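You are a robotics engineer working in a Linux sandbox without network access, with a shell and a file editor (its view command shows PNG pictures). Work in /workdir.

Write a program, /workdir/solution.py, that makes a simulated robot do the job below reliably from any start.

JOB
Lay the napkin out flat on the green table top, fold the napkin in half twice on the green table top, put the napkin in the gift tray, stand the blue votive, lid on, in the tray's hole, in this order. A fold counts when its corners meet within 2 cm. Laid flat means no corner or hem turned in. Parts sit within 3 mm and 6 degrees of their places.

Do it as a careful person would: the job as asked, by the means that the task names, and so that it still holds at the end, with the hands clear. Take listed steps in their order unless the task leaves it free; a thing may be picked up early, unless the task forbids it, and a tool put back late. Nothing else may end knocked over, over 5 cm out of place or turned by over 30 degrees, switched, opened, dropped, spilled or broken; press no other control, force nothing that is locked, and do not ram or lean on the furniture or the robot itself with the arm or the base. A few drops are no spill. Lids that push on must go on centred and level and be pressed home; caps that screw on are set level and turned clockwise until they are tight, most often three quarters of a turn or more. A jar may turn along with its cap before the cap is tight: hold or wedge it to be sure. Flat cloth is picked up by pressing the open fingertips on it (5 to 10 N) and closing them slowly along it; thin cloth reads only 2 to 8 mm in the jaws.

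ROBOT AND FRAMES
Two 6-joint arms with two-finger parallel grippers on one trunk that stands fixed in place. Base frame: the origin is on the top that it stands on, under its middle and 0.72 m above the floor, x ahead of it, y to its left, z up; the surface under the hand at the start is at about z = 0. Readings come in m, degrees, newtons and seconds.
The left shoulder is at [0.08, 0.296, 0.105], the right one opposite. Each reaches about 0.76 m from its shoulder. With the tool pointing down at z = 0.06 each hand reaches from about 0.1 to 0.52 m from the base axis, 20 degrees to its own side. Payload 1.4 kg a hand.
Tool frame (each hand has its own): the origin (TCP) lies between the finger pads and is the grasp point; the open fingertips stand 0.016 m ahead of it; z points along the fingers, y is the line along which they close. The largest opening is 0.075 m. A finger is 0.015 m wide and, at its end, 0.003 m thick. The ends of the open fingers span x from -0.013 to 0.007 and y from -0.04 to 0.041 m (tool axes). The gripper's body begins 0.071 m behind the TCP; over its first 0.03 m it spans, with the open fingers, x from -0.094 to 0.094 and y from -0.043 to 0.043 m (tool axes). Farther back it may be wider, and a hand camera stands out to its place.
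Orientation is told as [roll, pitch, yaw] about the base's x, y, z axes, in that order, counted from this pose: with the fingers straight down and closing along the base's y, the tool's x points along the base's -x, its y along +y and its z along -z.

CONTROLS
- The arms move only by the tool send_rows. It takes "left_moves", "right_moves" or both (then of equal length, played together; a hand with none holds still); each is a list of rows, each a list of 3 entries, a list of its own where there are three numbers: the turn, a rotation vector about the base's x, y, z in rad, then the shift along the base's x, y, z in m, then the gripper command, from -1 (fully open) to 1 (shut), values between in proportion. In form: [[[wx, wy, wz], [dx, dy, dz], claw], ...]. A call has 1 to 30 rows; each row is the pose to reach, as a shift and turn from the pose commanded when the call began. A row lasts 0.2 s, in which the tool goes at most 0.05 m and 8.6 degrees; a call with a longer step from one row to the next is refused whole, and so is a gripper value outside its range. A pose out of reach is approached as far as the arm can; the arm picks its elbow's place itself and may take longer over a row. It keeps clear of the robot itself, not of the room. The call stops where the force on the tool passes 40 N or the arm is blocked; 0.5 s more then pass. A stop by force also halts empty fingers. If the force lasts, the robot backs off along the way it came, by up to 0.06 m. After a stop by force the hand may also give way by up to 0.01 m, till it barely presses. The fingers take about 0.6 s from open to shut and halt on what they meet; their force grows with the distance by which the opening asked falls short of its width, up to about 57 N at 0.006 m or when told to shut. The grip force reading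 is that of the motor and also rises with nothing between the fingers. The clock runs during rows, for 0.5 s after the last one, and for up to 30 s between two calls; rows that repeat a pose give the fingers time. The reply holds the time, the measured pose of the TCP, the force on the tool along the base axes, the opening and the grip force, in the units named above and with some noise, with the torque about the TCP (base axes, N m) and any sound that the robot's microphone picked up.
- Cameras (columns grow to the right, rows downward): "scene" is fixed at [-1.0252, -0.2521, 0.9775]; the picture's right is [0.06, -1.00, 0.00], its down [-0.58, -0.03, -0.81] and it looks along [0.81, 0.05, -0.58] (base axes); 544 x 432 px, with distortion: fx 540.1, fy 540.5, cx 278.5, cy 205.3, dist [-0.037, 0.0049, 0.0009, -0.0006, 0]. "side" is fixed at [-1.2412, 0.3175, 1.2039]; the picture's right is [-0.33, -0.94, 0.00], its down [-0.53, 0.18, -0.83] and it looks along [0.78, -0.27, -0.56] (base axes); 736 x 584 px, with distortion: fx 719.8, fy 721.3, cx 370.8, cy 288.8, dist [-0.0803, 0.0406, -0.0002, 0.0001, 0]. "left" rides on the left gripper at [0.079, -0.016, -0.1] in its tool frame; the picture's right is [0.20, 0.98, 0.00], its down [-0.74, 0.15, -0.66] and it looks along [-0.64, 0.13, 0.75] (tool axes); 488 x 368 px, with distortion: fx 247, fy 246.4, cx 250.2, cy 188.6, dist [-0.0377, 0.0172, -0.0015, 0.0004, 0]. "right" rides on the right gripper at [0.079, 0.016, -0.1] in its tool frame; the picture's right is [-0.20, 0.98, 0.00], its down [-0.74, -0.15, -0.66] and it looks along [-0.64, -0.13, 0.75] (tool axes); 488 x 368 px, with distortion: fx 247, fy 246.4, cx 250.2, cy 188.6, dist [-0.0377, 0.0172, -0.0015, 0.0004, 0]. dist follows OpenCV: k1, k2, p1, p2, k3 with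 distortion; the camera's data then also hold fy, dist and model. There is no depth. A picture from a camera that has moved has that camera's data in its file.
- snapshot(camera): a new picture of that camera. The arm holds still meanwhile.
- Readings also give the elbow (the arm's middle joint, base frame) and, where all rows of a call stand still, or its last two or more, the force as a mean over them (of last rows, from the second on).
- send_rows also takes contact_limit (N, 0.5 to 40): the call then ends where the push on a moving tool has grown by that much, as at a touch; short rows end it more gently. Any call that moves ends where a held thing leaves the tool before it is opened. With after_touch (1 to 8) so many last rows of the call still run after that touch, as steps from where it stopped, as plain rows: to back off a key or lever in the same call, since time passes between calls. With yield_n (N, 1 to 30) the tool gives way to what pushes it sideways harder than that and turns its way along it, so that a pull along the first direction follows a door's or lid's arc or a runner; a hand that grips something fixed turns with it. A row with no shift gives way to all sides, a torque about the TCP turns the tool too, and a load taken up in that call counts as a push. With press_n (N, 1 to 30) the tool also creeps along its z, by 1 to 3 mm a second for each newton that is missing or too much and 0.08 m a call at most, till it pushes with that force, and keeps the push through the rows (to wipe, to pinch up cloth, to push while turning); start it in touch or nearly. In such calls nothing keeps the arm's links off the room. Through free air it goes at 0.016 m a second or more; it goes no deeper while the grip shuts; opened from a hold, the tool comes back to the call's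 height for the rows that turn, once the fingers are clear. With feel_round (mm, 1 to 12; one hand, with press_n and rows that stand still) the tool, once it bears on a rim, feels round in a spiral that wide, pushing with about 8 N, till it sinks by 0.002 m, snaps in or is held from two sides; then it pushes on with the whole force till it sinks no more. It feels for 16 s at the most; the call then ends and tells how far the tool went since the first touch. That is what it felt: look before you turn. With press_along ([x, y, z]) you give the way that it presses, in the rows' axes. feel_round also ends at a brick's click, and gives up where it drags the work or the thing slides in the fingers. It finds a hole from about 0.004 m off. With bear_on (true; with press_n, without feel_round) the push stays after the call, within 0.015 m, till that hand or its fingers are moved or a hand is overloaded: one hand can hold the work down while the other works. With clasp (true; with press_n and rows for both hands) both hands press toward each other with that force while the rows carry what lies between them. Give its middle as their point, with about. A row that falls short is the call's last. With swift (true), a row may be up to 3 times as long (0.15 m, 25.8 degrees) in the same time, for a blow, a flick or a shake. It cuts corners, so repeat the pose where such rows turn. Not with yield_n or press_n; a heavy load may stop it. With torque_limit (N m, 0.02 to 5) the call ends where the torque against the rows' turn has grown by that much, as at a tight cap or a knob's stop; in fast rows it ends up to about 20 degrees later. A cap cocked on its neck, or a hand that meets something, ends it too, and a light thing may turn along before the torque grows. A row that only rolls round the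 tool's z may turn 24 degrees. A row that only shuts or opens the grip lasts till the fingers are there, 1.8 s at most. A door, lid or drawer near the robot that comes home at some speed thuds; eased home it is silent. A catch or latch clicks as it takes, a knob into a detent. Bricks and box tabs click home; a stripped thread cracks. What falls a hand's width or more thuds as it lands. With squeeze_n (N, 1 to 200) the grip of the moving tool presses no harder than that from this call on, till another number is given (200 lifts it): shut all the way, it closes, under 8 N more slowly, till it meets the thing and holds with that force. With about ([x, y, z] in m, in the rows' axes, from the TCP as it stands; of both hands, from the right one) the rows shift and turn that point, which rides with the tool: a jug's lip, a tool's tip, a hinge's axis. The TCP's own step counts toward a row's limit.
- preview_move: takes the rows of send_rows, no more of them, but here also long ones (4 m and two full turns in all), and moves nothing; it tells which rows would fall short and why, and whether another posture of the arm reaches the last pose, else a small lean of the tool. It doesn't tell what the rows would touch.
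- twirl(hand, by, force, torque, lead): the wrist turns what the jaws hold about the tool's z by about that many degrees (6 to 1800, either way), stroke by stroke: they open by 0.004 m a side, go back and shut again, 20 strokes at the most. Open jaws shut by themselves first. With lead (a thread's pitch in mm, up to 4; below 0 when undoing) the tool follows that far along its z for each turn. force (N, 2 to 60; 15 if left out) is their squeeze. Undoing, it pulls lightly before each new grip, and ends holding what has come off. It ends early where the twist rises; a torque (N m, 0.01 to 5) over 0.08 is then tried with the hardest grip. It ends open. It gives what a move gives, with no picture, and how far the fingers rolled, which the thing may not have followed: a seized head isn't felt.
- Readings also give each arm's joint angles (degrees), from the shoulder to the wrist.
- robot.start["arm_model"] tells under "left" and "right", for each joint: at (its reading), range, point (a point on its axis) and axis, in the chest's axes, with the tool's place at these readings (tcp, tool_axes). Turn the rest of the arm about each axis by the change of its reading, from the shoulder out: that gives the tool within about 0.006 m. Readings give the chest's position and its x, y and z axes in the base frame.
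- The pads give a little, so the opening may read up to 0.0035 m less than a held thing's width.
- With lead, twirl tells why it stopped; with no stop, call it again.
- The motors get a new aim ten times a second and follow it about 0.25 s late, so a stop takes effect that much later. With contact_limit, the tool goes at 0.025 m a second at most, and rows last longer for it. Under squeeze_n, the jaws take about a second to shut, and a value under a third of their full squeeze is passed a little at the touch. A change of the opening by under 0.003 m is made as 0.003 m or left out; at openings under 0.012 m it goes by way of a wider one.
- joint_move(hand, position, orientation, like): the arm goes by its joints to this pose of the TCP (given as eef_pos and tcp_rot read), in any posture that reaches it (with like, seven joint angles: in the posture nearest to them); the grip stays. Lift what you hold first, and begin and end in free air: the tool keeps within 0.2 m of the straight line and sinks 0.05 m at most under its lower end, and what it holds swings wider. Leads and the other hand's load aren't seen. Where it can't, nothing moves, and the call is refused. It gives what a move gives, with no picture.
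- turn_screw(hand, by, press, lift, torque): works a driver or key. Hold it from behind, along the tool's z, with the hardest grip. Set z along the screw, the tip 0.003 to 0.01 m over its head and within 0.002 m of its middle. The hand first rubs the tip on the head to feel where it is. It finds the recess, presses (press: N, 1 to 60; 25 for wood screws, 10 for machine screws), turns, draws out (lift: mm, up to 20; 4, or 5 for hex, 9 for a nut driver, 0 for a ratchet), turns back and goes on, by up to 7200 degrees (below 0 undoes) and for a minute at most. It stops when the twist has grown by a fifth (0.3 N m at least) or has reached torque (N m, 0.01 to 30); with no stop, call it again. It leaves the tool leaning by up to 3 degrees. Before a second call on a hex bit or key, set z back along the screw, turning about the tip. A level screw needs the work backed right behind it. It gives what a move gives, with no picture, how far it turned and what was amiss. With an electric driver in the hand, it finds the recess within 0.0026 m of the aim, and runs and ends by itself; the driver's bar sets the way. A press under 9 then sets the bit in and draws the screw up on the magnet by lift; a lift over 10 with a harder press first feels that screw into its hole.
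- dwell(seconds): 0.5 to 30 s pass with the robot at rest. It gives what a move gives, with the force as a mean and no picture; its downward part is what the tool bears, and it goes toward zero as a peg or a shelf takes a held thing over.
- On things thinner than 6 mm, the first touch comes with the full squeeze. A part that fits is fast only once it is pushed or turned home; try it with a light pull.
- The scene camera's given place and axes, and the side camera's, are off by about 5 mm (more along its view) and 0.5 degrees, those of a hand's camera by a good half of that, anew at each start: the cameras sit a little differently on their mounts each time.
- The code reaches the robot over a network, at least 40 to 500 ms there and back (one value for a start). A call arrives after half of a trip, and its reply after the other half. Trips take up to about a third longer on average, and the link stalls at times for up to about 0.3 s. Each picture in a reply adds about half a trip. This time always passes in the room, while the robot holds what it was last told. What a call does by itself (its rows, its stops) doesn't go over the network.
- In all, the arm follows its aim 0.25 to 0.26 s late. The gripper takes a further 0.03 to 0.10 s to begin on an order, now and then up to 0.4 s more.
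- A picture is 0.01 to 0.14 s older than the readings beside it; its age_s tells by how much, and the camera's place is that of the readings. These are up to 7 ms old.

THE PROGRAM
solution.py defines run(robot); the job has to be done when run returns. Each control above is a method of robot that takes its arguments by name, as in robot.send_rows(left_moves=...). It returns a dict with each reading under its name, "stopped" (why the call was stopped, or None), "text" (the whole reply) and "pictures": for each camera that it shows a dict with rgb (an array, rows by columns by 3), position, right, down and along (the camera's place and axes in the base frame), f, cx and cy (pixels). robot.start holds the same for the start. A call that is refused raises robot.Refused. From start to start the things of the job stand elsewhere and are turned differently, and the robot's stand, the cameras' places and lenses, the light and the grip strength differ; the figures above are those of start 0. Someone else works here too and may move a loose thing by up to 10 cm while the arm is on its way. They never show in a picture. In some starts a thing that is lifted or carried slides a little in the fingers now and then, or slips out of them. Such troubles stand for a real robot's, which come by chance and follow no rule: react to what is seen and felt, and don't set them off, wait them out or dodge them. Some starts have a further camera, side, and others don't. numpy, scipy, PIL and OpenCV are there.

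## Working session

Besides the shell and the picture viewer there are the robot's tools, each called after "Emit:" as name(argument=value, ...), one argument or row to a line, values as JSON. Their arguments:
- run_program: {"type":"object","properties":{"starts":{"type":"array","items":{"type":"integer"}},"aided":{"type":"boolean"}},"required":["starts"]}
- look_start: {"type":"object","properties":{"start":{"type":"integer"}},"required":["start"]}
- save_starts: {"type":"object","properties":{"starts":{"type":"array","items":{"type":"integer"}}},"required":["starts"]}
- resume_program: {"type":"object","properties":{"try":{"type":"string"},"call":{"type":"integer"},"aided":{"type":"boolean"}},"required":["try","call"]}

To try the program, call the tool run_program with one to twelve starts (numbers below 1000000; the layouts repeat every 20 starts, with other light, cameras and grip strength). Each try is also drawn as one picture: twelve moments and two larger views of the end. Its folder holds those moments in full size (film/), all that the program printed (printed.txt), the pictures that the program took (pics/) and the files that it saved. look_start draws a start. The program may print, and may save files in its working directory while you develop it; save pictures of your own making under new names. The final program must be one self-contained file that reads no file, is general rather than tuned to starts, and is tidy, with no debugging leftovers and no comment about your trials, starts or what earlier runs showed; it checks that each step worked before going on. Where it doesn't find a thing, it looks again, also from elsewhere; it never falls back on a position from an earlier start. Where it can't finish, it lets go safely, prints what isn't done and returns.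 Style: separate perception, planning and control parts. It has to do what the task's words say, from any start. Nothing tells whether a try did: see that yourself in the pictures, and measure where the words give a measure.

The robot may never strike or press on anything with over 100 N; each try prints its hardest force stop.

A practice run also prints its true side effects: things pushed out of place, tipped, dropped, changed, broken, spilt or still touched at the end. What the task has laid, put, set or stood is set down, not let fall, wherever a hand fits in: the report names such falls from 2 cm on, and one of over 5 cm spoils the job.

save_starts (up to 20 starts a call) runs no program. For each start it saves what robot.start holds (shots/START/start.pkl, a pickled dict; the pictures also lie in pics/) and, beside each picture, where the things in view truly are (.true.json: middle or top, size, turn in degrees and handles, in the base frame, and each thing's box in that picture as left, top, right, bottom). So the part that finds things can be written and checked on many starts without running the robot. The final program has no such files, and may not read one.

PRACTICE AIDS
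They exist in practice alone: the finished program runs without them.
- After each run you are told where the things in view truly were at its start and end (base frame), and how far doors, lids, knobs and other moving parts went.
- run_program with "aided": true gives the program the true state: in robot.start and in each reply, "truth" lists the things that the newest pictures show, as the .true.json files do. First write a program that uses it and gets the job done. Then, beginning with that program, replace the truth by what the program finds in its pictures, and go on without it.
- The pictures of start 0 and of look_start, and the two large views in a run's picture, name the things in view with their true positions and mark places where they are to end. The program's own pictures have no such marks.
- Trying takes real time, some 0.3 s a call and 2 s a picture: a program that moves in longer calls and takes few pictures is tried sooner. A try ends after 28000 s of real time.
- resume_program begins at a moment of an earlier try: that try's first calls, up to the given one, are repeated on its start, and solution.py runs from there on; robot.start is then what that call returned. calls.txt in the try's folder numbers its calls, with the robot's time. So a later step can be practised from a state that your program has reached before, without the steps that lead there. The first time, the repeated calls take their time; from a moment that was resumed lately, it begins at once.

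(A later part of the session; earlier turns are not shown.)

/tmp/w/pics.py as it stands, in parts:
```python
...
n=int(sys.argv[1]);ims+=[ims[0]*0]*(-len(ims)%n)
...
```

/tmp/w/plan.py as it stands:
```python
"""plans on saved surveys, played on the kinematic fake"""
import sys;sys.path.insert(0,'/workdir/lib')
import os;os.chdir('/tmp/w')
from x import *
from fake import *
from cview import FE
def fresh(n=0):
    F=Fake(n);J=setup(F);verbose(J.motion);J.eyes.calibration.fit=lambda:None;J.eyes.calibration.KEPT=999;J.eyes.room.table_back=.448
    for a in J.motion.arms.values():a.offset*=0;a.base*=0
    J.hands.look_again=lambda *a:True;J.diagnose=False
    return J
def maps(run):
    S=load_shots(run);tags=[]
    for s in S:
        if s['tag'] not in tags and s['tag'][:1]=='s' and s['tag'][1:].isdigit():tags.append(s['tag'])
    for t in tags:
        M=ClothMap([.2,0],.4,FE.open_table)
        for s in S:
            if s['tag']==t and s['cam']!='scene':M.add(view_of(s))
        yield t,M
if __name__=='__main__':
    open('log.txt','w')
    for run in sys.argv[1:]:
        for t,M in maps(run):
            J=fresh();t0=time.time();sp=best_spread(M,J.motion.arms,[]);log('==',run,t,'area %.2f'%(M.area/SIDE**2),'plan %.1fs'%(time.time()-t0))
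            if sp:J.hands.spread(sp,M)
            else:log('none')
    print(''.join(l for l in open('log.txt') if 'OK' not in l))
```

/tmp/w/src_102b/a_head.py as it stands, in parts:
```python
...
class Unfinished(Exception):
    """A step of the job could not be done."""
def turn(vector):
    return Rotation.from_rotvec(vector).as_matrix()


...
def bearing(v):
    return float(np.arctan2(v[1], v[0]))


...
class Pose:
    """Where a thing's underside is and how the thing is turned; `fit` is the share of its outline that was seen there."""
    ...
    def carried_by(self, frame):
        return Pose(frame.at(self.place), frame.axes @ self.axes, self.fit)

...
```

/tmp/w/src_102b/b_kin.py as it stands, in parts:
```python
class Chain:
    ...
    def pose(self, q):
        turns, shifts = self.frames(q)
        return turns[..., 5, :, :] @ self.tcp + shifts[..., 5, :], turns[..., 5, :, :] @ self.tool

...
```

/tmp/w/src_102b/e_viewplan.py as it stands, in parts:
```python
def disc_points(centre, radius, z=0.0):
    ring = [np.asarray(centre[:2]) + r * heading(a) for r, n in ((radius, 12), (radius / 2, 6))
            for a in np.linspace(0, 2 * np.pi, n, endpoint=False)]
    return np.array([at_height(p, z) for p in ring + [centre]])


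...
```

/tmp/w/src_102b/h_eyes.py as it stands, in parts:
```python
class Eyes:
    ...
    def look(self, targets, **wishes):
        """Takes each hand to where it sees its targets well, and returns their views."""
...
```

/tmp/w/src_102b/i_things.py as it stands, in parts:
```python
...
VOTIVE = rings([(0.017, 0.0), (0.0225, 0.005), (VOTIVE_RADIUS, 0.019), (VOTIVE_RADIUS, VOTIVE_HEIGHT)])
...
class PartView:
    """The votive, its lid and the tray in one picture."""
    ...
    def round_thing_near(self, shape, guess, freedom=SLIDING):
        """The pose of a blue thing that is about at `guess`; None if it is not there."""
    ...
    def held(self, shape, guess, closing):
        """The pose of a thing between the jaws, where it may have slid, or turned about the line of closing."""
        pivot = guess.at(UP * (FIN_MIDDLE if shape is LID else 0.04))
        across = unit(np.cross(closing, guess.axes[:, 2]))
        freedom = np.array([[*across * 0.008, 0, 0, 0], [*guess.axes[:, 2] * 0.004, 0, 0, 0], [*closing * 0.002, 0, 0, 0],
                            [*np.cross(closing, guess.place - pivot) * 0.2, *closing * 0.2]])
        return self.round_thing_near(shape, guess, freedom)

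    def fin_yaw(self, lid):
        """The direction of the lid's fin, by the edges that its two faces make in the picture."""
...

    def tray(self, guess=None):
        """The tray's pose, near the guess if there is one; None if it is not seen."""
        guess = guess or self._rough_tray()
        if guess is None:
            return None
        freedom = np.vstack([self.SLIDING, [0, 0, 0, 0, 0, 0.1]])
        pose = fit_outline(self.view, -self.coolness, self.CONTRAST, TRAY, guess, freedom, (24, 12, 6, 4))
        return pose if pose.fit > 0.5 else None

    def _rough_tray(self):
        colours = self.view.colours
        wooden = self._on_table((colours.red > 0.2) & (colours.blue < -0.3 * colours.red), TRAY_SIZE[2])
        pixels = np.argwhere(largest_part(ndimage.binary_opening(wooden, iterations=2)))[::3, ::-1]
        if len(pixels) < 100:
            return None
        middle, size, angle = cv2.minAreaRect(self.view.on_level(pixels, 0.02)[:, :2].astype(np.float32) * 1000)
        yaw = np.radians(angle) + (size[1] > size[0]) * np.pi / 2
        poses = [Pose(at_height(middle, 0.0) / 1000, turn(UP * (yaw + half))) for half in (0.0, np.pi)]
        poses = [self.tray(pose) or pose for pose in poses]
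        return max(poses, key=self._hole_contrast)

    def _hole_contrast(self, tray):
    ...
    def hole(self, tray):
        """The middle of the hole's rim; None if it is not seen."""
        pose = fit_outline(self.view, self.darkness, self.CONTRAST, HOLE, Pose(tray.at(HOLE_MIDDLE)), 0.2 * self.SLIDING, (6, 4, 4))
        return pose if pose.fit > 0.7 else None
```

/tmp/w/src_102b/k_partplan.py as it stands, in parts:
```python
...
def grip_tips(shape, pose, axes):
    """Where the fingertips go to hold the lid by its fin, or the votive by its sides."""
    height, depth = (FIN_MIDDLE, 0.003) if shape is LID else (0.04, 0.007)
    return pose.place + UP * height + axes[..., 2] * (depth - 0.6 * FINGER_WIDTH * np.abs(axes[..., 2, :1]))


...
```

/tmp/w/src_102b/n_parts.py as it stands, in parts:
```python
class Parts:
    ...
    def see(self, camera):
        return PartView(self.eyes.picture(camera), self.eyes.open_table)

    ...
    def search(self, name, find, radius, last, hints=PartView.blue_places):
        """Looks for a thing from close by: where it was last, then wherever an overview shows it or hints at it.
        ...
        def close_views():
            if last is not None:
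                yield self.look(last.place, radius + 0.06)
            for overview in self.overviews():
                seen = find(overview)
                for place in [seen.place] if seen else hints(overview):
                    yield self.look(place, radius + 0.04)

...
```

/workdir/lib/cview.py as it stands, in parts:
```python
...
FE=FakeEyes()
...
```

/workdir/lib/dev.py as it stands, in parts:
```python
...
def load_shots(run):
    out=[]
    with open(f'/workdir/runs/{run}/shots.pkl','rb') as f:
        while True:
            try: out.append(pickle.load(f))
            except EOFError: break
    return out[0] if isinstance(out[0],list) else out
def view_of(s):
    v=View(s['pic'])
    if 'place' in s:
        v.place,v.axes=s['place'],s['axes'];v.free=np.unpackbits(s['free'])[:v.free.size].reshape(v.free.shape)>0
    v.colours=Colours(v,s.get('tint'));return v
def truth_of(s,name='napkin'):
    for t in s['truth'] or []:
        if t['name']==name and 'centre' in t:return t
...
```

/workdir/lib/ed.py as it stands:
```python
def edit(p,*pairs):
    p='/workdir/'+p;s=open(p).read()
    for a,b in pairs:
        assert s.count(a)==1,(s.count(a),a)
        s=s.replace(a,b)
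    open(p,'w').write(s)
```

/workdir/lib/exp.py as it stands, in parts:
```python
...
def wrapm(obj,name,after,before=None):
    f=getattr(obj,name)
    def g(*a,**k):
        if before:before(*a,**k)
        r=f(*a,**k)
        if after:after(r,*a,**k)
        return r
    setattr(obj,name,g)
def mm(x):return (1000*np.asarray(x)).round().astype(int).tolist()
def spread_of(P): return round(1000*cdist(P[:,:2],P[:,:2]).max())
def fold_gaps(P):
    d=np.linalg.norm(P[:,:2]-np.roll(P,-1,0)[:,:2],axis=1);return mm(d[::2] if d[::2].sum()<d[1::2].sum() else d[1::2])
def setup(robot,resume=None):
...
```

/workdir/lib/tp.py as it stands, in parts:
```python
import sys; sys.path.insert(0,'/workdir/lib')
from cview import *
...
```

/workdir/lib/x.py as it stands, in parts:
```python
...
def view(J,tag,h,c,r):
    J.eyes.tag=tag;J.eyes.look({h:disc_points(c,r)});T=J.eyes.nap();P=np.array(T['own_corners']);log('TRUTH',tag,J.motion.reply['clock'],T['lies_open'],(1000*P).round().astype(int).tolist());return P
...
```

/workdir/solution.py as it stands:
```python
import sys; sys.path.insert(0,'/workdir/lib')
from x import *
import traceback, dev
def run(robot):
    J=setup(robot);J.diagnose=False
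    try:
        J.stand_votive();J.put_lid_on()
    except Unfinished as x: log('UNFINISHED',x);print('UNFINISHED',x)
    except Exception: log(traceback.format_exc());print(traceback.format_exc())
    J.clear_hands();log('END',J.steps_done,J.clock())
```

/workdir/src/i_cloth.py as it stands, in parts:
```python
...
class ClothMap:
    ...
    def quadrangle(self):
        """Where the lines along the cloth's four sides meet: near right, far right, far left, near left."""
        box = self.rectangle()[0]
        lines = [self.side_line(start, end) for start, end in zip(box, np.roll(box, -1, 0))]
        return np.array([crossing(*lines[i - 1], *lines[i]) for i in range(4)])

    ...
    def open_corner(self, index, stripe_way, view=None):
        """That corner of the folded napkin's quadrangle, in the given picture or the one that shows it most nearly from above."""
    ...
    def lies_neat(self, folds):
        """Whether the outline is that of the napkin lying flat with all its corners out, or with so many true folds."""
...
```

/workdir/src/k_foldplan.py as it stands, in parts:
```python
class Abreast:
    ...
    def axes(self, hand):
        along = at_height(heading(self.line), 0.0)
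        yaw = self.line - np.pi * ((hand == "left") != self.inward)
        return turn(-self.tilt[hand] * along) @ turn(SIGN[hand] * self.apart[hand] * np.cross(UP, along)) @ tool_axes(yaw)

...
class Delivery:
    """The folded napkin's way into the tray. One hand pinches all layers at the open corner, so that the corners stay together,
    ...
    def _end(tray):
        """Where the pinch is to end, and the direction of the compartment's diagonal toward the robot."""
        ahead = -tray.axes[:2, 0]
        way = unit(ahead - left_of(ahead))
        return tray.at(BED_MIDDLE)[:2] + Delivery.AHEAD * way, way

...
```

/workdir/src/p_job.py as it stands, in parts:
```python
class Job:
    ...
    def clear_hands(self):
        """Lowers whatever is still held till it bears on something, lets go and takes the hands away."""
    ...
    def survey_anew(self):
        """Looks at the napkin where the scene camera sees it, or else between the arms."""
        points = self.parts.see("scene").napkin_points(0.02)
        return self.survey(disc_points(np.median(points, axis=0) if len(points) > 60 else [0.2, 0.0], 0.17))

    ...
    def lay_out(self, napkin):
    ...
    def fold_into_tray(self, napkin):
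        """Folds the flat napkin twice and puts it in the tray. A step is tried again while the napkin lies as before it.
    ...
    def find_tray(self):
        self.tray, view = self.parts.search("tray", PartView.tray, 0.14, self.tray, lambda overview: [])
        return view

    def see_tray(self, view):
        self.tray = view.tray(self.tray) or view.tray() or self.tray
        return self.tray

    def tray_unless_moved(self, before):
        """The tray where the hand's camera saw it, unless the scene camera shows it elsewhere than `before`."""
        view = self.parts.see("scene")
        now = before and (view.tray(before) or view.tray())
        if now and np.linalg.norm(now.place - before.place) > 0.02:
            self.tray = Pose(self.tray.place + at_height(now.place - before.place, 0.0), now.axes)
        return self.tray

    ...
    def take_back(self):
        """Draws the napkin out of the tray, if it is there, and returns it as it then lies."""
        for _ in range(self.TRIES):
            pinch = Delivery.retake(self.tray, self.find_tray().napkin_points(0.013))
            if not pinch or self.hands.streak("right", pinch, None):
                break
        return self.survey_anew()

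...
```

View /workdir/view/a.png

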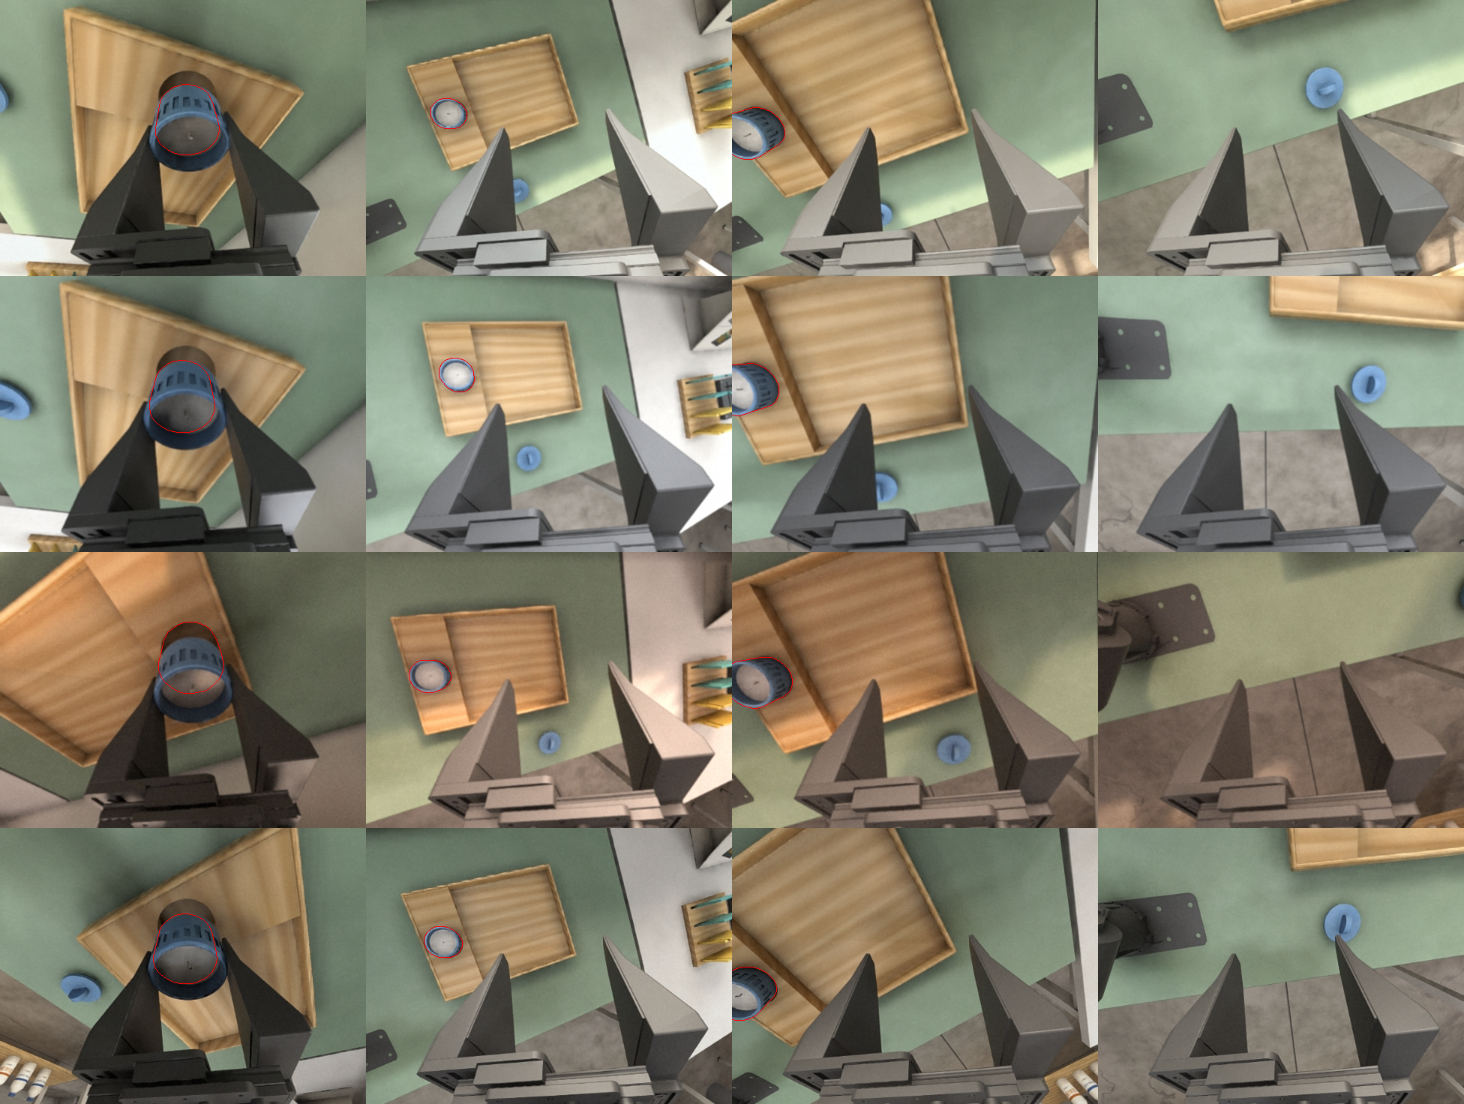

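```bash
cd /workdir; cat > /tmp/w/e2.py <<'EOF'
import sys; sys.path.insert(0,'/workdir/lib')
from ed import edit
edit('src/i_things.py',
('''    def tray(self, guess=None):
        """The tray's pose, near the guess if there is one; None if it is not seen."""
        guess = guess or self._rough_tray()
        if guess is None:
            return None
        freedom''','''    def tray(self, last):
        """The tray's pose, near the last one or else anywhere; None if it is not seen."""
        near = last and self._tray_near(last)
        return near if near and near.fit > 0.7 else self._tray_anywhere(last) or near

    def _tray_near(self, guess):
        freedom'''),
('''    def _rough_tray(self):
''','''    def _tray_anywhere(self, last):
        """Which end is which is told by the last pose, or at first by the empty hole."""
'''),
('''        poses = [self.tray(pose) or pose for pose in poses]
        return max(poses, key=self._hole_contrast)
''','''        poses = [self._tray_near(pose) or pose for pose in poses]
        return self._tray_near(max(poses, key=(lambda pose: pose.axes[:, 0] @ last.axes[:, 0]) if last else self._hole_contrast))
'''),
('''        return self.round_thing_near(shape, guess, freedom)

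    def fin_yaw''','''        slides = [0 * UP] + [side * across - down * guess.axes[:, 2] for down in (0.008, 0.018) for side in (0.0, -0.008, 0.008)]
        found = [self.round_thing_near(shape, Pose(guess.place + slide, guess.axes), freedom) for slide in slides]
        return found[0] if found[0] and found[0].fit > 0.85 else max(filter(None, found), key=lambda pose: pose.fit, default=None)

    def fin_yaw'''))
edit('src/k_partplan.py',("else (0.04, 0.007)","else (0.04, 0.011)"))
edit('src/p_job.py',
("""self.parts.search("tray", PartView.tray, 0.14,""","""self.parts.search("tray", lambda view: view.tray(self.tray), 0.14,"""),
("view.tray(self.tray) or view.tray() or self.tray","view.tray(self.tray) or self.tray"),
("""        view = self.parts.see("scene")
        now = before and (view.tray(before) or view.tray())
""","""        now = before and self.parts.see("scene").tray(before)
"""))
edit('src/n_parts.py',
("""                seen = find(overview)
                for place in [seen.place] if seen else hints(overview):
""","""                seen = find(overview)
                for place in ([seen.place] if seen else []) + hints(overview):
"""))
EOF
python3 /tmp/w/e2.py; cat > /tmp/w/t.py <<'EOF'
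import sys;sys.path.insert(0,'/workdir/lib')
from dev import *
from cview import FE
import time
for st in (187,200,204):
  for s in [s for s in load_shots(f'103_start{st}') if s['tag']=='lower'][:2]:
    v=view_of(s);P=PartView(v,FE.open_table);V=truth_of(s,'votive candle');t=time.time()
    g=Pose(np.array([1,0,33])/1000,v.tool.axes.T).carried_by(v.tool)
    p=P.held(VOTIVE,g,v.tool.axes[:,1]);print(st,(1000*g.place).round(),p and ((1000*p.place).round(),round(p.fit,2),round(np.degrees(p.tilt))),(1000*np.array(V['centre'])-[0,0,27]).round(),round(time.time()-t,2))
last=Pose(np.array([.21,-.67,0]),turn(UP*np.pi/2))
for st in (200,201,213):
  for s in [s for s in load_shots(f'103_start{st}') if s['tag'] in('findt','lower','start') and s['cam']!='left'][:7]:
    v=view_of(s);P=PartView(v,FE.open_table);n=P._tray_near(last);p=P.tray(last);print(s['tag'],s['cam'],n and round(n.fit,2),p and ((1000*p.place).round().tolist(),round(np.degrees(bearing(p.axes[:2,0])))),end=' | ')
  print()
EOF
python3 /tmp/w/t.py 2>&1 | tail -20; python3 /tmp/w/pics.py 4 $(for s in 185 186 187 188 189 190 191 192 193 194 195 196; do echo 102_start$s:intray; done); grep -h "in tray" runs/102_start*/log.txt | cut -c1-150
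```

```text
Traceback (most recent call last):
  File "/tmp/w/t.py", line 8, in <module>
    g=Pose(np.array([1,0,33])/1000,v.tool.axes.T).carried_by(v.tool)
                                   ^^^^^^
AttributeError: 'View' object has no attribute 'tool'
 in tray True t510 #210 25 [[156, -762, 47], [147, -776, 7], [131, -765, 10], [153, -759, 15]]
 in tray True t947 #398 33 [[128, -756, 9], [140, -739, 6], [158, -743, 6], [137, -762, 13]]
 in tray True t770 #340 76 [[134, -770, 6], [136, -772, 10], [140, -768, 23], [193, -722, 6]]
 in tray True t316 #139 12 [[139, -765, 6], [137, -762, 7], [133, -773, 6], [138, -768, 11]]
 in tray True t943 #392 25 [[143, -764, 6], [127, -748, 10], [118, -761, 11], [127, -768, 16]]
 in tray True t343 #158 24 [[149, -756, 7], [138, -762, 9], [136, -765, 10], [126, -750, 9]]
 in tray True t360 #160 21 [[134, -771, 21], [144, -754, 7], [138, -750, 8], [134, -761, 8]]
```

View /workdir/view/a.png

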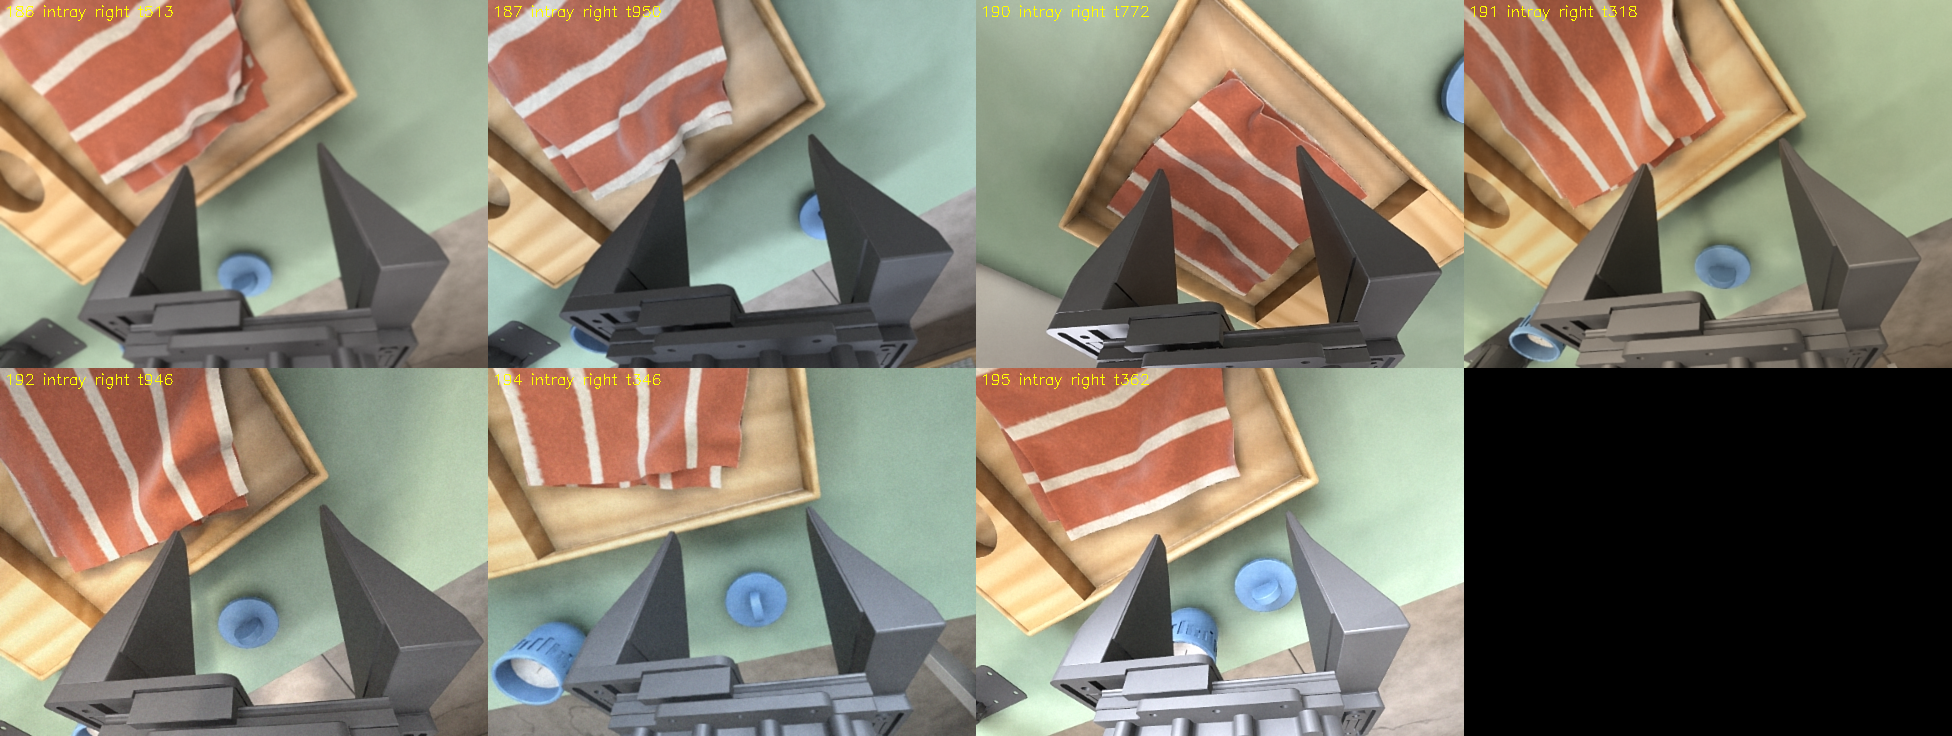

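```bash
cd /workdir; sed -i '5,9d' /tmp/w/t.py; sed -i '/^for st in (187/d' /tmp/w/t.py; python3 /tmp/w/t.py 2>&1 | tail -8 | cut -c1-600
```

```text
start scene 0.93 ([216.0, -660.0, -4.0], 90) | start right 0.54 ([208.0, -675.0, -1.0], 90) | findt scene 0.93 ([216.0, -660.0, -4.0], 90) | findt right 1.0 ([211.0, -671.0, 5.0], 89) | lower right 1.0 ([210.0, -671.0, 0.0], 90) | lower right 1.0 ([209.0, -672.0, 0.0], 90) | findt right 1.0 ([213.0, -677.0, 4.0], 90) | 
start scene 0.99 ([220.0, -680.0, -1.0], 91) | start right 0.57 ([208.0, -673.0, -1.0], 90) | findt scene 0.99 ([219.0, -680.0, -1.0], 91) | findt right 1.0 ([217.0, -679.0, -5.0], 90) | lower right 1.0 ([216.0, -677.0, -4.0], 90) | lower right 1.0 ([215.0, -677.0, -4.0], 90) | findt right 1.0 ([217.0, -674.0, -4.0], 90) | 
start scene 1.0 ([209.0, -669.0, -3.0], 90) | start right 0.55 ([207.0, -675.0, -0.0], 89) | findt scene 1.0 ([209.0, -669.0, -3.0], 90) | findt right 0.99 ([206.0, -670.0, 1.0], 89) | lower right 1.0 ([206.0, -668.0, -0.0], 90) | lower right 1.0 ([207.0, -668.0, -0.0], 90) | findt right 1.0 ([208.0, -671.0, 3.0], 90) | 
```

Emit:
run_program(
  starts=[187,203,195,200,201,204,205,206,207,208,210,211],
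  aided=true,
)

```text
start 187: the program ran to its end; ended at 91 s after 51 calls; force stops 0; side effects: none; picture: runs/104_start187/film.png
truly, at the start (base frame, m): napkin middle [0.231, -0.043, 0.017], its own corners [[0.237, 0.052, 0.001], [0.303, -0.024, 0.004], [0.212, -0.098, 0.024], [0.261, -0.015, 0.035]], 23% lying open; green table top top [0.199, -0.32, 0.0], turned 90.0 degrees; gift tray top [0.21, -0.707, 0.005], turned 90.0 degrees; votive candle middle [0.05, -0.543, 0.027], turned -108.0 degrees; votive lid middle [0.012, -0.777, 0.015], turned -164.0 degrees; gift tray middle [0.21, -0.67, 0.014], turned -90.0 degrees; door lever middle [0.472, 0.561, 0.301], turned to -0.0 degrees (shut 0.0, open 40.0)
truly, at the end (base frame, m): napkin middle [0.231, -0.043, 0.017], its own corners [[0.237, 0.052, 0.001], [0.303, -0.024, 0.004], [0.212, -0.098, 0.024], [0.261, -0.015, 0.035]], 23% lying open; gift tray top [0.21, -0.707, 0.005], turned 90.0 degrees; votive candle middle [0.21, -0.567, 0.032], turned -79.0 degrees; votive lid middle [0.209, -0.568, 0.068], turned -180.0 degrees; gift tray middle [0.21, -0.67, 0.014], turned -90.0 degrees; door lever middle [0.472, 0.561, 0.301], turned to -0.0 degrees (shut 0.0, open 40.0)
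truly, parts that move: door lever turns from 0 (shut) to 40 (open) degrees: -0 at the start, -0 to -0 on the way, -0 at the end
42 s, done: stand the votive in the tray's hole
85 s, done: put its lid on

start 203: the program ran to its end; ended at 134 s after 75 calls; force stops 0; side effects: none; picture: runs/104_start203/film.png
truly, at the start (base frame, m): napkin middle [0.196, -0.052, 0.017], its own corners [[0.194, 0.058, 0.001], [0.266, -0.012, 0.001], [0.155, -0.088, 0.021], [0.281, -0.066, 0.001]], 24% lying open; green table top top [0.198, -0.32, 0.0], turned 90.0 degrees; gift tray top [0.21, -0.707, 0.005], turned 90.0 degrees; votive candle middle [0.023, -0.599, 0.027], turned -101.0 degrees; votive lid middle [0.05, -0.79, 0.015], turned -76.0 degrees; gift tray middle [0.21, -0.67, 0.014], turned -90.0 degrees; door lever middle [0.472, 0.561, 0.301], turned to -0.0 degrees (shut 0.0, open 40.0)
truly, at the end (base frame, m): napkin middle [0.196, -0.052, 0.017], its own corners [[0.194, 0.058, 0.001], [0.266, -0.012, 0.001], [0.155, -0.088, 0.021], [0.281, -0.066, 0.001]], 24% lying open; green table top top [0.198, -0.32, 0.0], turned 90.0 degrees; gift tray top [0.286, -0.683, 0.005], turned 100.0 degrees; votive candle middle [0.262, -0.545, 0.032], turned -62.0 degrees; votive lid middle [0.263, -0.545, 0.068], turned -29.0 degrees; gift tray middle [0.279, -0.646, 0.014], turned -80.0 degrees; door lever middle [0.472, 0.561, 0.301], turned to -0.0 degrees (shut 0.0, open 40.0)
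truly, parts that move: door lever turns from 0 (shut) to 40 (open) degrees: -0 at the start, -0 to -0 on the way, -0 at the end
43 s, done: stand the votive in the tray's hole
127 s, done: put its lid on

start 195: the program ran to its end; ended at 84 s after 47 calls; force stops 0; side effects: none; picture: runs/104_start195/film.png
truly, at the start (base frame, m): napkin middle [0.171, 0.011, 0.019], its own corners [[0.202, 0.099, 0.001], [0.246, 0.009, 0.006], [0.138, -0.023, 0.036], [0.218, 0.035, 0.046]], 22% lying open; green table top top [0.199, -0.32, 0.0], turned 90.0 degrees; gift tray top [0.21, -0.707, 0.005], turned 90.0 degrees; votive candle middle [0.031, -0.661, 0.027], turned -30.0 degrees; votive lid middle [0.039, -0.745, 0.015], turned 91.0 degrees; gift tray middle [0.21, -0.67, 0.014], turned -90.0 degrees; door lever middle [0.472, 0.561, 0.301], turned to -0.0 degrees (shut 0.0, open 40.0)
truly, at the end (base frame, m): napkin middle [0.171, 0.011, 0.019], its own corners [[0.202, 0.099, 0.001], [0.246, 0.009, 0.006], [0.138, -0.023, 0.036], [0.218, 0.035, 0.046]], 22% lying open; green table top top [0.199, -0.32, 0.0], turned 90.0 degrees; gift tray top [0.21, -0.707, 0.005], turned 90.0 degrees; votive candle middle [0.209, -0.566, 0.032], turned -1.0 degrees; votive lid middle [0.209, -0.567, 0.068], turned 120.0 degrees; gift tray middle [0.21, -0.67, 0.014], turned -90.0 degrees; door lever middle [0.472, 0.561, 0.301], turned to -0.0 degrees (shut 0.0, open 40.0)
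truly, parts that move: door lever turns from 0 (shut) to 40 (open) degrees: -0 at the start, -0 to -0 on the way, -0 at the end
42 s, done: stand the votive in the tray's hole
77 s, done: put its lid on

start 200: the program ran to its end; ended at 95 s after 51 calls; force stops 0; side effects: none; picture: runs/104_start200/film.png
truly, at the start (base frame, m): napkin middle [0.152, -0.068, 0.019], its own corners [[0.138, 0.032, 0.001], [0.22, -0.03, 0.001], [0.109, -0.098, 0.022], [0.199, -0.034, 0.025]], 21% lying open; gift tray top [0.21, -0.707, 0.005], turned 90.0 degrees; votive candle middle [0.038, -0.537, 0.027], turned 33.0 degrees; votive lid middle [0.008, -0.628, 0.015], turned 96.0 degrees; gift tray middle [0.21, -0.67, 0.014], turned -90.0 degrees; door lever middle [0.472, 0.561, 0.301], turned to -0.0 degrees (shut 0.0, open 40.0)
truly, at the end (base frame, m): napkin middle [0.152, -0.068, 0.019], its own corners [[0.138, 0.032, 0.001], [0.22, -0.03, 0.001], [0.109, -0.098, 0.022], [0.199, -0.034, 0.025]], 21% lying open; gift tray top [0.21, -0.707, 0.005], turned 90.0 degrees; votive candle middle [0.211, -0.566, 0.032], turned 61.0 degrees; votive lid middle [0.211, -0.566, 0.068], turned 132.0 degrees; gift tray middle [0.21, -0.67, 0.014], turned -90.0 degrees; door lever middle [0.472, 0.561, 0.301], turned to -0.0 degrees (shut 0.0, open 40.0)
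truly, parts that move: door lever turns from 0 (shut) to 40 (open) degrees: -0 at the start, -0 to -0 on the way, -0 at the end
50 s, done: stand the votive in the tray's hole
88 s, done: put its lid on

start 201: the program ran to its end; ended at 93 s after 49 calls; force stops 0; side effects: none; picture: runs/104_start201/film.png
truly, at the start (base frame, m): napkin middle [0.144, -0.031, 0.021], its own corners [[0.123, 0.062, 0.001], [0.207, 0.008, 0.002], [0.047, -0.11, 0.001], [0.143, 0.007, 0.045]], 20% lying open; green table top top [0.198, -0.32, 0.0], turned 90.0 degrees; gift tray top [0.21, -0.707, 0.005], turned 90.0 degrees; votive candle middle [0.014, -0.458, 0.027], turned -133.0 degrees; votive lid middle [0.032, -0.668, 0.015], turned 144.0 degrees; gift tray middle [0.21, -0.67, 0.014], turned -90.0 degrees; door lever middle [0.472, 0.561, 0.301], turned to -0.0 degrees (shut 0.0, open 40.0)
truly, at the end (base frame, m): napkin middle [0.144, -0.031, 0.021], its own corners [[0.123, 0.062, 0.001], [0.207, 0.008, 0.002], [0.047, -0.11, 0.001], [0.143, 0.007, 0.045]], 20% lying open; gift tray top [0.21, -0.707, 0.005], turned 90.0 degrees; votive candle middle [0.21, -0.569, 0.032], turned -90.0 degrees; votive lid middle [0.21, -0.568, 0.068], turned 179.0 degrees; gift tray middle [0.21, -0.67, 0.014], turned -90.0 degrees; door lever middle [0.472, 0.561, 0.301], turned to -0.0 degrees (shut 0.0, open 40.0)
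truly, parts that move: door lever turns from 0 (shut) to 40 (open) degrees: -0 at the start, -0 to -0 on the way, -0 at the end; left window handle turns from 0 (shut) to 90 (open) degrees: 0 at the start, 0 to 0 on the way, 0 at the end
46 s, done: stand the votive in the tray's hole
85 s, done: put its lid on

start 204: the program ran to its end; ended at 94 s after 50 calls; force stops 0; side effects: none; picture: runs/104_start204/film.png
truly, at the start (base frame, m): napkin middle [0.128, -0.039, 0.018], its own corners [[0.075, 0.053, 0.001], [0.171, 0.023, 0.004], [0.099, -0.104, 0.029], [0.119, 0.004, 0.044]], 22% lying open; gift tray top [0.21, -0.707, 0.005], turned 90.0 degrees; votive candle middle [0.012, -0.444, 0.027], turned 179.0 degrees; votive lid middle [0.015, -0.761, 0.015], turned 158.0 degrees; gift tray middle [0.21, -0.67, 0.014], turned -90.0 degrees; door lever middle [0.472, 0.561, 0.301], turned to -0.0 degrees (shut 0.0, open 40.0)
truly, at the end (base frame, m): napkin middle [0.128, -0.039, 0.018], its own corners [[0.075, 0.053, 0.001], [0.171, 0.023, 0.004], [0.099, -0.104, 0.029], [0.119, 0.004, 0.044]], 22% lying open; gift tray top [0.21, -0.707, 0.005], turned 90.0 degrees; votive candle middle [0.21, -0.567, 0.032], turned -136.0 degrees; votive lid middle [0.21, -0.567, 0.068], turned -179.0 degrees; gift tray middle [0.21, -0.67, 0.014], turned -90.0 degrees; door lever middle [0.472, 0.561, 0.301], turned to -0.0 degrees (shut 0.0, open 40.0)
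truly, parts that move: door lever turns from 0 (shut) to 40 (open) degrees: -0 at the start, -0 to -0 on the way, -0 at the end
41 s, done: stand the votive in the tray's hole
88 s, done: put its lid on

start 205: the program ran to its end; ended at 101 s after 58 calls; force stops 0; side effects: none; picture: runs/104_start205/film.png
truly, at the start (base frame, m): napkin middle [0.185, -0.069, 0.019], its own corners [[0.143, 0.013, 0.001], [0.228, -0.009, 0.01], [0.179, -0.124, 0.02], [0.195, -0.022, 0.042]], 21% lying open; gift tray top [0.21, -0.707, 0.005], turned 90.0 degrees; votive candle middle [0.012, -0.487, 0.027], turned -153.0 degrees; votive lid middle [0.031, -0.639, 0.015], turned 115.0 degrees; gift tray middle [0.21, -0.67, 0.014], turned -90.0 degrees; door lever middle [0.472, 0.561, 0.301], turned to -0.0 degrees (shut 0.0, open 40.0)
truly, at the end (base frame, m): napkin middle [0.185, -0.069, 0.019], its own corners [[0.143, 0.013, 0.001], [0.228, -0.009, 0.01], [0.179, -0.124, 0.02], [0.195, -0.022, 0.042]], 21% lying open; gift tray top [0.21, -0.707, 0.005], turned 90.0 degrees; votive candle middle [0.21, -0.566, 0.032], turned -109.0 degrees; votive lid middle [0.21, -0.565, 0.068], turned 150.0 degrees; gift tray middle [0.21, -0.67, 0.014], turned -90.0 degrees; door lever middle [0.472, 0.561, 0.301], turned to -0.0 degrees (shut 0.0, open 40.0)
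truly, parts that move: door lever turns from 0 (shut) to 40 (open) degrees: -0 at the start, -0 to -0 on the way, -0 at the end
41 s, done: stand the votive in the tray's hole
94 s, done: put its lid on

start 206: the program ran to its end; ended at 105 s after 48 calls; force stops 0; side effects: none; picture: runs/104_start206/film.png
truly, at the start (base frame, m): napkin middle [0.142, -0.024, 0.018], its own corners [[0.116, 0.065, 0.001], [0.2, 0.022, 0.005], [0.154, -0.085, 0.029], [0.155, 0.017, 0.035]], 23% lying open; gift tray top [0.21, -0.707, 0.005], turned 90.0 degrees; votive candle middle [0.027, -0.549, 0.027], turned 21.0 degrees; votive lid middle [0.014, -0.653, 0.015], turned 82.0 degrees; gift tray middle [0.21, -0.67, 0.014], turned -90.0 degrees; door lever middle [0.472, 0.561, 0.301], turned to -0.0 degrees (shut 0.0, open 40.0)
truly, at the end (base frame, m): napkin middle [0.142, -0.024, 0.018], its own corners [[0.116, 0.065, 0.001], [0.2, 0.022, 0.005], [0.154, -0.085, 0.029], [0.155, 0.017, 0.035]], 23% lying open; gift tray top [0.21, -0.707, 0.005], turned 90.0 degrees; votive candle middle [0.211, -0.567, 0.032], turned 63.0 degrees; votive lid middle [0.21, -0.566, 0.068], turned 120.0 degrees; gift tray middle [0.21, -0.67, 0.014], turned -90.0 degrees; door lever middle [0.472, 0.561, 0.301], turned to -0.0 degrees (shut 0.0, open 40.0)
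truly, parts that move: door lever turns from 0 (shut) to 40 (open) degrees: -0 at the start, -0 to -0 on the way, -0 at the end
44 s, done: stand the votive in the tray's hole
98 s, done: put its lid on

start 207: the program ran to its end; ended at 94 s after 50 calls; force stops 0; side effects: none; picture: runs/104_start207/film.png
truly, at the start (base frame, m): napkin middle [0.231, -0.043, 0.017], its own corners [[0.237, 0.052, 0.001], [0.303, -0.024, 0.004], [0.212, -0.098, 0.024], [0.261, -0.015, 0.035]], 23% lying open; green table top top [0.199, -0.32, 0.0], turned 90.0 degrees; gift tray top [0.21, -0.707, 0.005], turned 90.0 degrees; votive candle middle [0.05, -0.543, 0.027], turned -108.0 degrees; votive lid middle [0.012, -0.777, 0.015], turned -164.0 degrees; gift tray middle [0.21, -0.67, 0.014], turned -90.0 degrees; door lever middle [0.472, 0.561, 0.301], turned to -0.0 degrees (shut 0.0, open 40.0)
truly, at the end (base frame, m): napkin middle [0.231, -0.043, 0.017], its own corners [[0.237, 0.052, 0.001], [0.303, -0.024, 0.004], [0.212, -0.098, 0.024], [0.261, -0.015, 0.035]], 23% lying open; gift tray top [0.21, -0.707, 0.005], turned 90.0 degrees; votive candle middle [0.21, -0.567, 0.032], turned -79.0 degrees; votive lid middle [0.21, -0.567, 0.068], turned -134.0 degrees; gift tray middle [0.21, -0.67, 0.014], turned -90.0 degrees; door lever middle [0.472, 0.561, 0.301], turned to -0.0 degrees (shut 0.0, open 40.0)
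truly, parts that move: door lever turns from 0 (shut) to 40 (open) degrees: -0 at the start, -0 to -0 on the way, -0 at the end
44 s, done: stand the votive in the tray's hole
87 s, done: put its lid on

start 208: the program ran to its end; ended at 110 s after 62 calls; force stops 0; side effects: none; picture: runs/104_start208/film.png
truly, at the start (base frame, m): napkin middle [0.181, -0.02, 0.016], its own corners [[0.17, 0.084, 0.001], [0.24, 0.013, 0.001], [0.066, -0.116, 0.001], [0.273, -0.006, 0.001]], 29% lying open; green table top top [0.198, -0.32, 0.0], turned 90.0 degrees; gift tray top [0.21, -0.707, 0.005], turned 90.0 degrees; votive candle middle [0.003, -0.554, 0.027], turned 156.0 degrees; votive lid middle [0.019, -0.657, 0.015], turned -164.0 degrees; gift tray middle [0.21, -0.67, 0.014], turned -90.0 degrees; door lever middle [0.472, 0.561, 0.301], turned to -0.0 degrees (shut 0.0, open 40.0)
truly, at the end (base frame, m): napkin middle [0.181, -0.02, 0.016], its own corners [[0.17, 0.084, 0.001], [0.24, 0.013, 0.001], [0.066, -0.116, 0.001], [0.273, -0.006, 0.001]], 29% lying open; gift tray top [0.21, -0.707, 0.005], turned 90.0 degrees; votive candle middle [0.21, -0.567, 0.032], turned -171.0 degrees; votive lid middle [0.209, -0.566, 0.068], turned -122.0 degrees; gift tray middle [0.21, -0.67, 0.014], turned -90.0 degrees; door lever middle [0.472, 0.561, 0.301], turned to -0.0 degrees (shut 0.0, open 40.0)
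truly, parts that move: door lever turns from 0 (shut) to 40 (open) degrees: -0 at the start, -0 to -0 on the way, -0 at the end
67 s, done: stand the votive in the tray's hole
103 s, done: put its lid on

start 210: the program ran to its end; ended at 96 s after 50 calls; force stops 0; side effects: none; picture: runs/104_start210/film.png
truly, at the start (base frame, m): napkin middle [0.195, 0.004, 0.019], its own corners [[0.145, 0.088, 0.001], [0.235, 0.068, 0.005], [0.209, -0.069, 0.042], [0.214, 0.065, 0.035]], 23% lying open; green table top top [0.199, -0.32, 0.0], turned 90.0 degrees; gift tray top [0.21, -0.707, 0.005], turned 90.0 degrees; votive candle middle [0.0, -0.494, 0.027], turned -99.0 degrees; votive lid middle [0.037, -0.628, 0.015], turned 66.0 degrees; gift tray middle [0.21, -0.67, 0.014], turned -90.0 degrees; door lever middle [0.472, 0.561, 0.301], turned to -0.0 degrees (shut 0.0, open 40.0)
truly, at the end (base frame, m): napkin middle [0.195, 0.004, 0.019], its own corners [[0.145, 0.088, 0.001], [0.235, 0.068, 0.005], [0.209, -0.069, 0.042], [0.214, 0.065, 0.035]], 23% lying open; gift tray top [0.21, -0.707, 0.005], turned 90.0 degrees; votive candle middle [0.21, -0.567, 0.032], turned -52.0 degrees; votive lid middle [0.21, -0.566, 0.068], turned 104.0 degrees; gift tray middle [0.21, -0.67, 0.014], turned -90.0 degrees; door lever middle [0.472, 0.561, 0.301], turned to -0.0 degrees (shut 0.0, open 40.0)
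truly, parts that move: door lever turns from 0 (shut) to 40 (open) degrees: -0 at the start, -0 to -0 on the way, -0 at the end
51 s, done: stand the votive in the tray's hole
88 s, done: put its lid on

start 211: the program ran to its end; ended at 117 s after 63 calls; force stops 0; side effects: none; picture: runs/104_start211/film.png
truly, at the start (base frame, m): napkin middle [0.217, -0.062, 0.018], its own corners [[0.178, 0.025, 0.001], [0.277, -0.023, 0.006], [0.212, -0.122, 0.036], [0.228, -0.022, 0.038]], 23% lying open; green table top top [0.198, -0.32, 0.0], turned 90.0 degrees; gift tray top [0.21, -0.707, 0.005], turned 90.0 degrees; votive candle middle [0.076, -0.477, 0.027], turned -94.0 degrees; votive lid middle [0.022, -0.683, 0.015], turned -132.0 degrees; gift tray middle [0.21, -0.67, 0.014], turned -90.0 degrees; door lever middle [0.472, 0.561, 0.301], turned to -0.0 degrees (shut 0.0, open 40.0)
truly, at the end (base frame, m): napkin middle [0.217, -0.062, 0.018], its own corners [[0.178, 0.025, 0.001], [0.277, -0.023, 0.006], [0.212, -0.122, 0.036], [0.228, -0.022, 0.038]], 23% lying open; green table top top [0.198, -0.32, 0.0], turned 90.0 degrees; gift tray top [0.21, -0.707, 0.005], turned 90.0 degrees; votive candle middle [0.211, -0.567, 0.032], turned -98.0 degrees; votive lid middle [0.211, -0.566, 0.068], turned -91.0 degrees; gift tray middle [0.21, -0.67, 0.014], turned -90.0 degrees; door lever middle [0.472, 0.561, 0.301], turned to -0.0 degrees (shut 0.0, open 40.0)
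truly, parts that move: door lever turns from 0 (shut) to 40 (open) degrees: -0 at the start, -0 to -0 on the way, -0 at the end
62 s, done: stand the votive in the tray's hole
110 s, done: put its lid on
```

```bash
cd /workdir; cp -r src /tmp/w/src_105; cat > /tmp/w/driverB.py <<'EOF'
import sys; sys.path.insert(0,'/workdir/lib')
from x import *
import traceback, dev, time
def run(robot):
    t0=time.monotonic()
    J=setup(robot);J.diagnose=False;Job.PATIENCE=790;e=J.eyes;m=J.motion;fails=[0]
    def stuck(r,*a,**k):
        fails[0]=fails[0]+1 if r else 0
        if fails[0]>5:raise Unfinished('stuck')
    wrapm(m,'travel',stuck)
    def late(*a,**k):
        if m.reply['clock']>990:raise Unfinished('late')
    wrapm(J.hands,'fold',None,late);wrapm(J.hands,'wipe',None,late);wrapm(J.hands,'deliver',None,late)
    def meet(napkin,folds,stripes):
        neat=napkin.lies_neat(folds)
        if folds==0:return neat
        T=J.K['kin'];Q=np.array(T['own_corners']);got=[]
        if neat:
            e.tag=f'cc{folds}'
            box,places=napkin.quadrangle(),{"right":1,"left":2} if folds==1 else {"right":1}
            views=e.look({h:disc_points(box[i],.045) for h,i in places.items()},lowest=.06,sharp=1300);e.tag='close'
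            got=[napkin.open_corner(i,stripes,v).spread for i,v in zip(places.values(),views)]
        ok=neat and max(got)<Job.SPREADS[folds-1]
        log('MEET',folds,J.clock(),'neat',neat,'seen',mm(got),'true',fold_gaps(Q) if folds==1 else spread_of(Q),'z',mm(Q[:,2]),'ok',ok)
        return neat and (folds==2 or max(got)<.02 or m.reply['clock']>600)
    J.corners_meet=meet
    def pre(M,f):
        if M.area<.7*SIDE**2 and M.lies_neat(1):
            Q=np.array(J.K['kin']['own_corners']);log('PREWIPE',fold_gaps(Q),'z',mm(Q[:,2]))
    wrapm(J,'smooth',None,pre)
    def intray(r,*a):
        if r:
            e.tag='intray';e.look({'right':disc_points(Delivery._end(J.tray)[0],.045,.005)},lowest=.06,sharp=1300);e.tag='close'
            pickle.dump(J.tray,open('tray.pkl','wb'))
    wrapm(J,'put_in_tray',intray)
    try:
        napkin=J.survey_anew()
        while napkin:
            napkin=J.fold_into_tray(J.lay_out(napkin))
            if not napkin and m.reply['clock']<560:
                log('AGAIN');napkin=J.take_back()
    except Unfinished as x: log('UNFINISHED',x)
    except Exception: log(traceback.format_exc())
    fails[0]=-9;J.clear_hands();log('END',J.steps_done,J.clock(),'wall',round(time.monotonic()-t0))
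EOF
cp /tmp/w/driverB.py solution.py; cat /tmp/w/smoke.py | head -50; timeout 500 python3 /tmp/w/smoke.py 2>&1 | tail -12 | cut -c1-200
```

```text
import sys;sys.path.insert(0,'/tmp/w')
from plan import *
import traceback
open('log.txt','w')
def mp(run,tag):
    M=ClothMap([.2,0],(.26,.38),FE.open_table)
    for s in load_shots(run):
        if s['tag']==tag and s['cam']!='scene':M.add(view_of(s))
    return M
flat,strip,sq=mp('094_start182','s5'),mp('094_start182','s6'),mp('094_start182','s7')
print([round(M.area/SIDE**2,2) for M in(flat,strip,sq)]);st=flat.stripe_way()
for name,f in (('meet1',lambda J:J.corners_meet(strip,1,st)),('meet2',lambda J:J.corners_meet(sq,2,st)),('open1',lambda J:J.open_up(strip,st)),('open2',lambda J:J.open_up(sq,st)),('fold2',lambda J:J.hands.fold(second_fold(strip,0),None)),
   ('deliver',lambda J:J.hands.deliver('right',Delivery(J.motion.arms['right'],sq.quadrangle()),None,T,lambda:T))):
    J=fresh();J.survey=lambda r:flat;J.survey_anew=lambda:flat;J.K['kin']=None
    if name=='deliver':T=J.parts.see('scene').tray();print(T.place)
    try:print(name,f(J))
    except Exception:traceback.print_exc()
[np.float64(0.99), np.float64(0.51), np.float64(0.28)]
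meet1 False
meet2 False
open1 <dev.ClothMap object at 0x7f3c858f5be0>
open2 <dev.ClothMap object at 0x7f3c858f5be0>
fold2 True
Traceback (most recent call last):
  File "/tmp/w/smoke.py", line 15, in <module>
    if name=='deliver':T=J.parts.see('scene').tray();print(T.place)
                         ~~~~~~~~~~~~~~~~~~~~~~~~~^^
TypeError: PartView.tray() missing 1 required positional argument: 'last'
```

```bash
cd /workdir; sed -i "s/see('scene').tray()/see('scene').tray(None)/; s/for name,f in (('meet1'.*/for name,f in (('wipe',lambda J:J.smooth(strip,strip.strip_tips())),('fit',lambda J:J.fold_into_tray(flat)),/" /tmp/w/smoke.py; timeout 500 python3 /tmp/w/smoke.py 2>&1 | tail -12 | cut -c1-200; grep -E "WIPE|FLAWS" log.txt | head -4
```

```text
[np.float64(0.99), np.float64(0.51), np.float64(0.28)]
wipe <dev.ClothMap object at 0x7f5a4404dbe0>
fit <dev.ClothMap object at 0x7f5a4404dbe0>
[ 0.222 -0.694 -0.   ]
deliver True
grep: log.txt: No such file or directory
```

```bash
cd /workdir; grep -n "chdir" /tmp/w/plan.py lib/*.py | head -3; grep -hE "WIPE|FLAWS" $(ls -t /tmp/w/log.txt /tmp/w/*/log.txt /tmp/*/log.txt 2>/dev/null | head -1) | head -4
```

```text
/tmp/w/plan.py:3:import os;os.chdir('/tmp/w')
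FLAWS [([282, 155], 16), ([285, -157], 16)]
WIPE left [245, 118] 38 lean -8 t10 #5
WIPE right [248, -121] 38 lean -8 t24 #10
```

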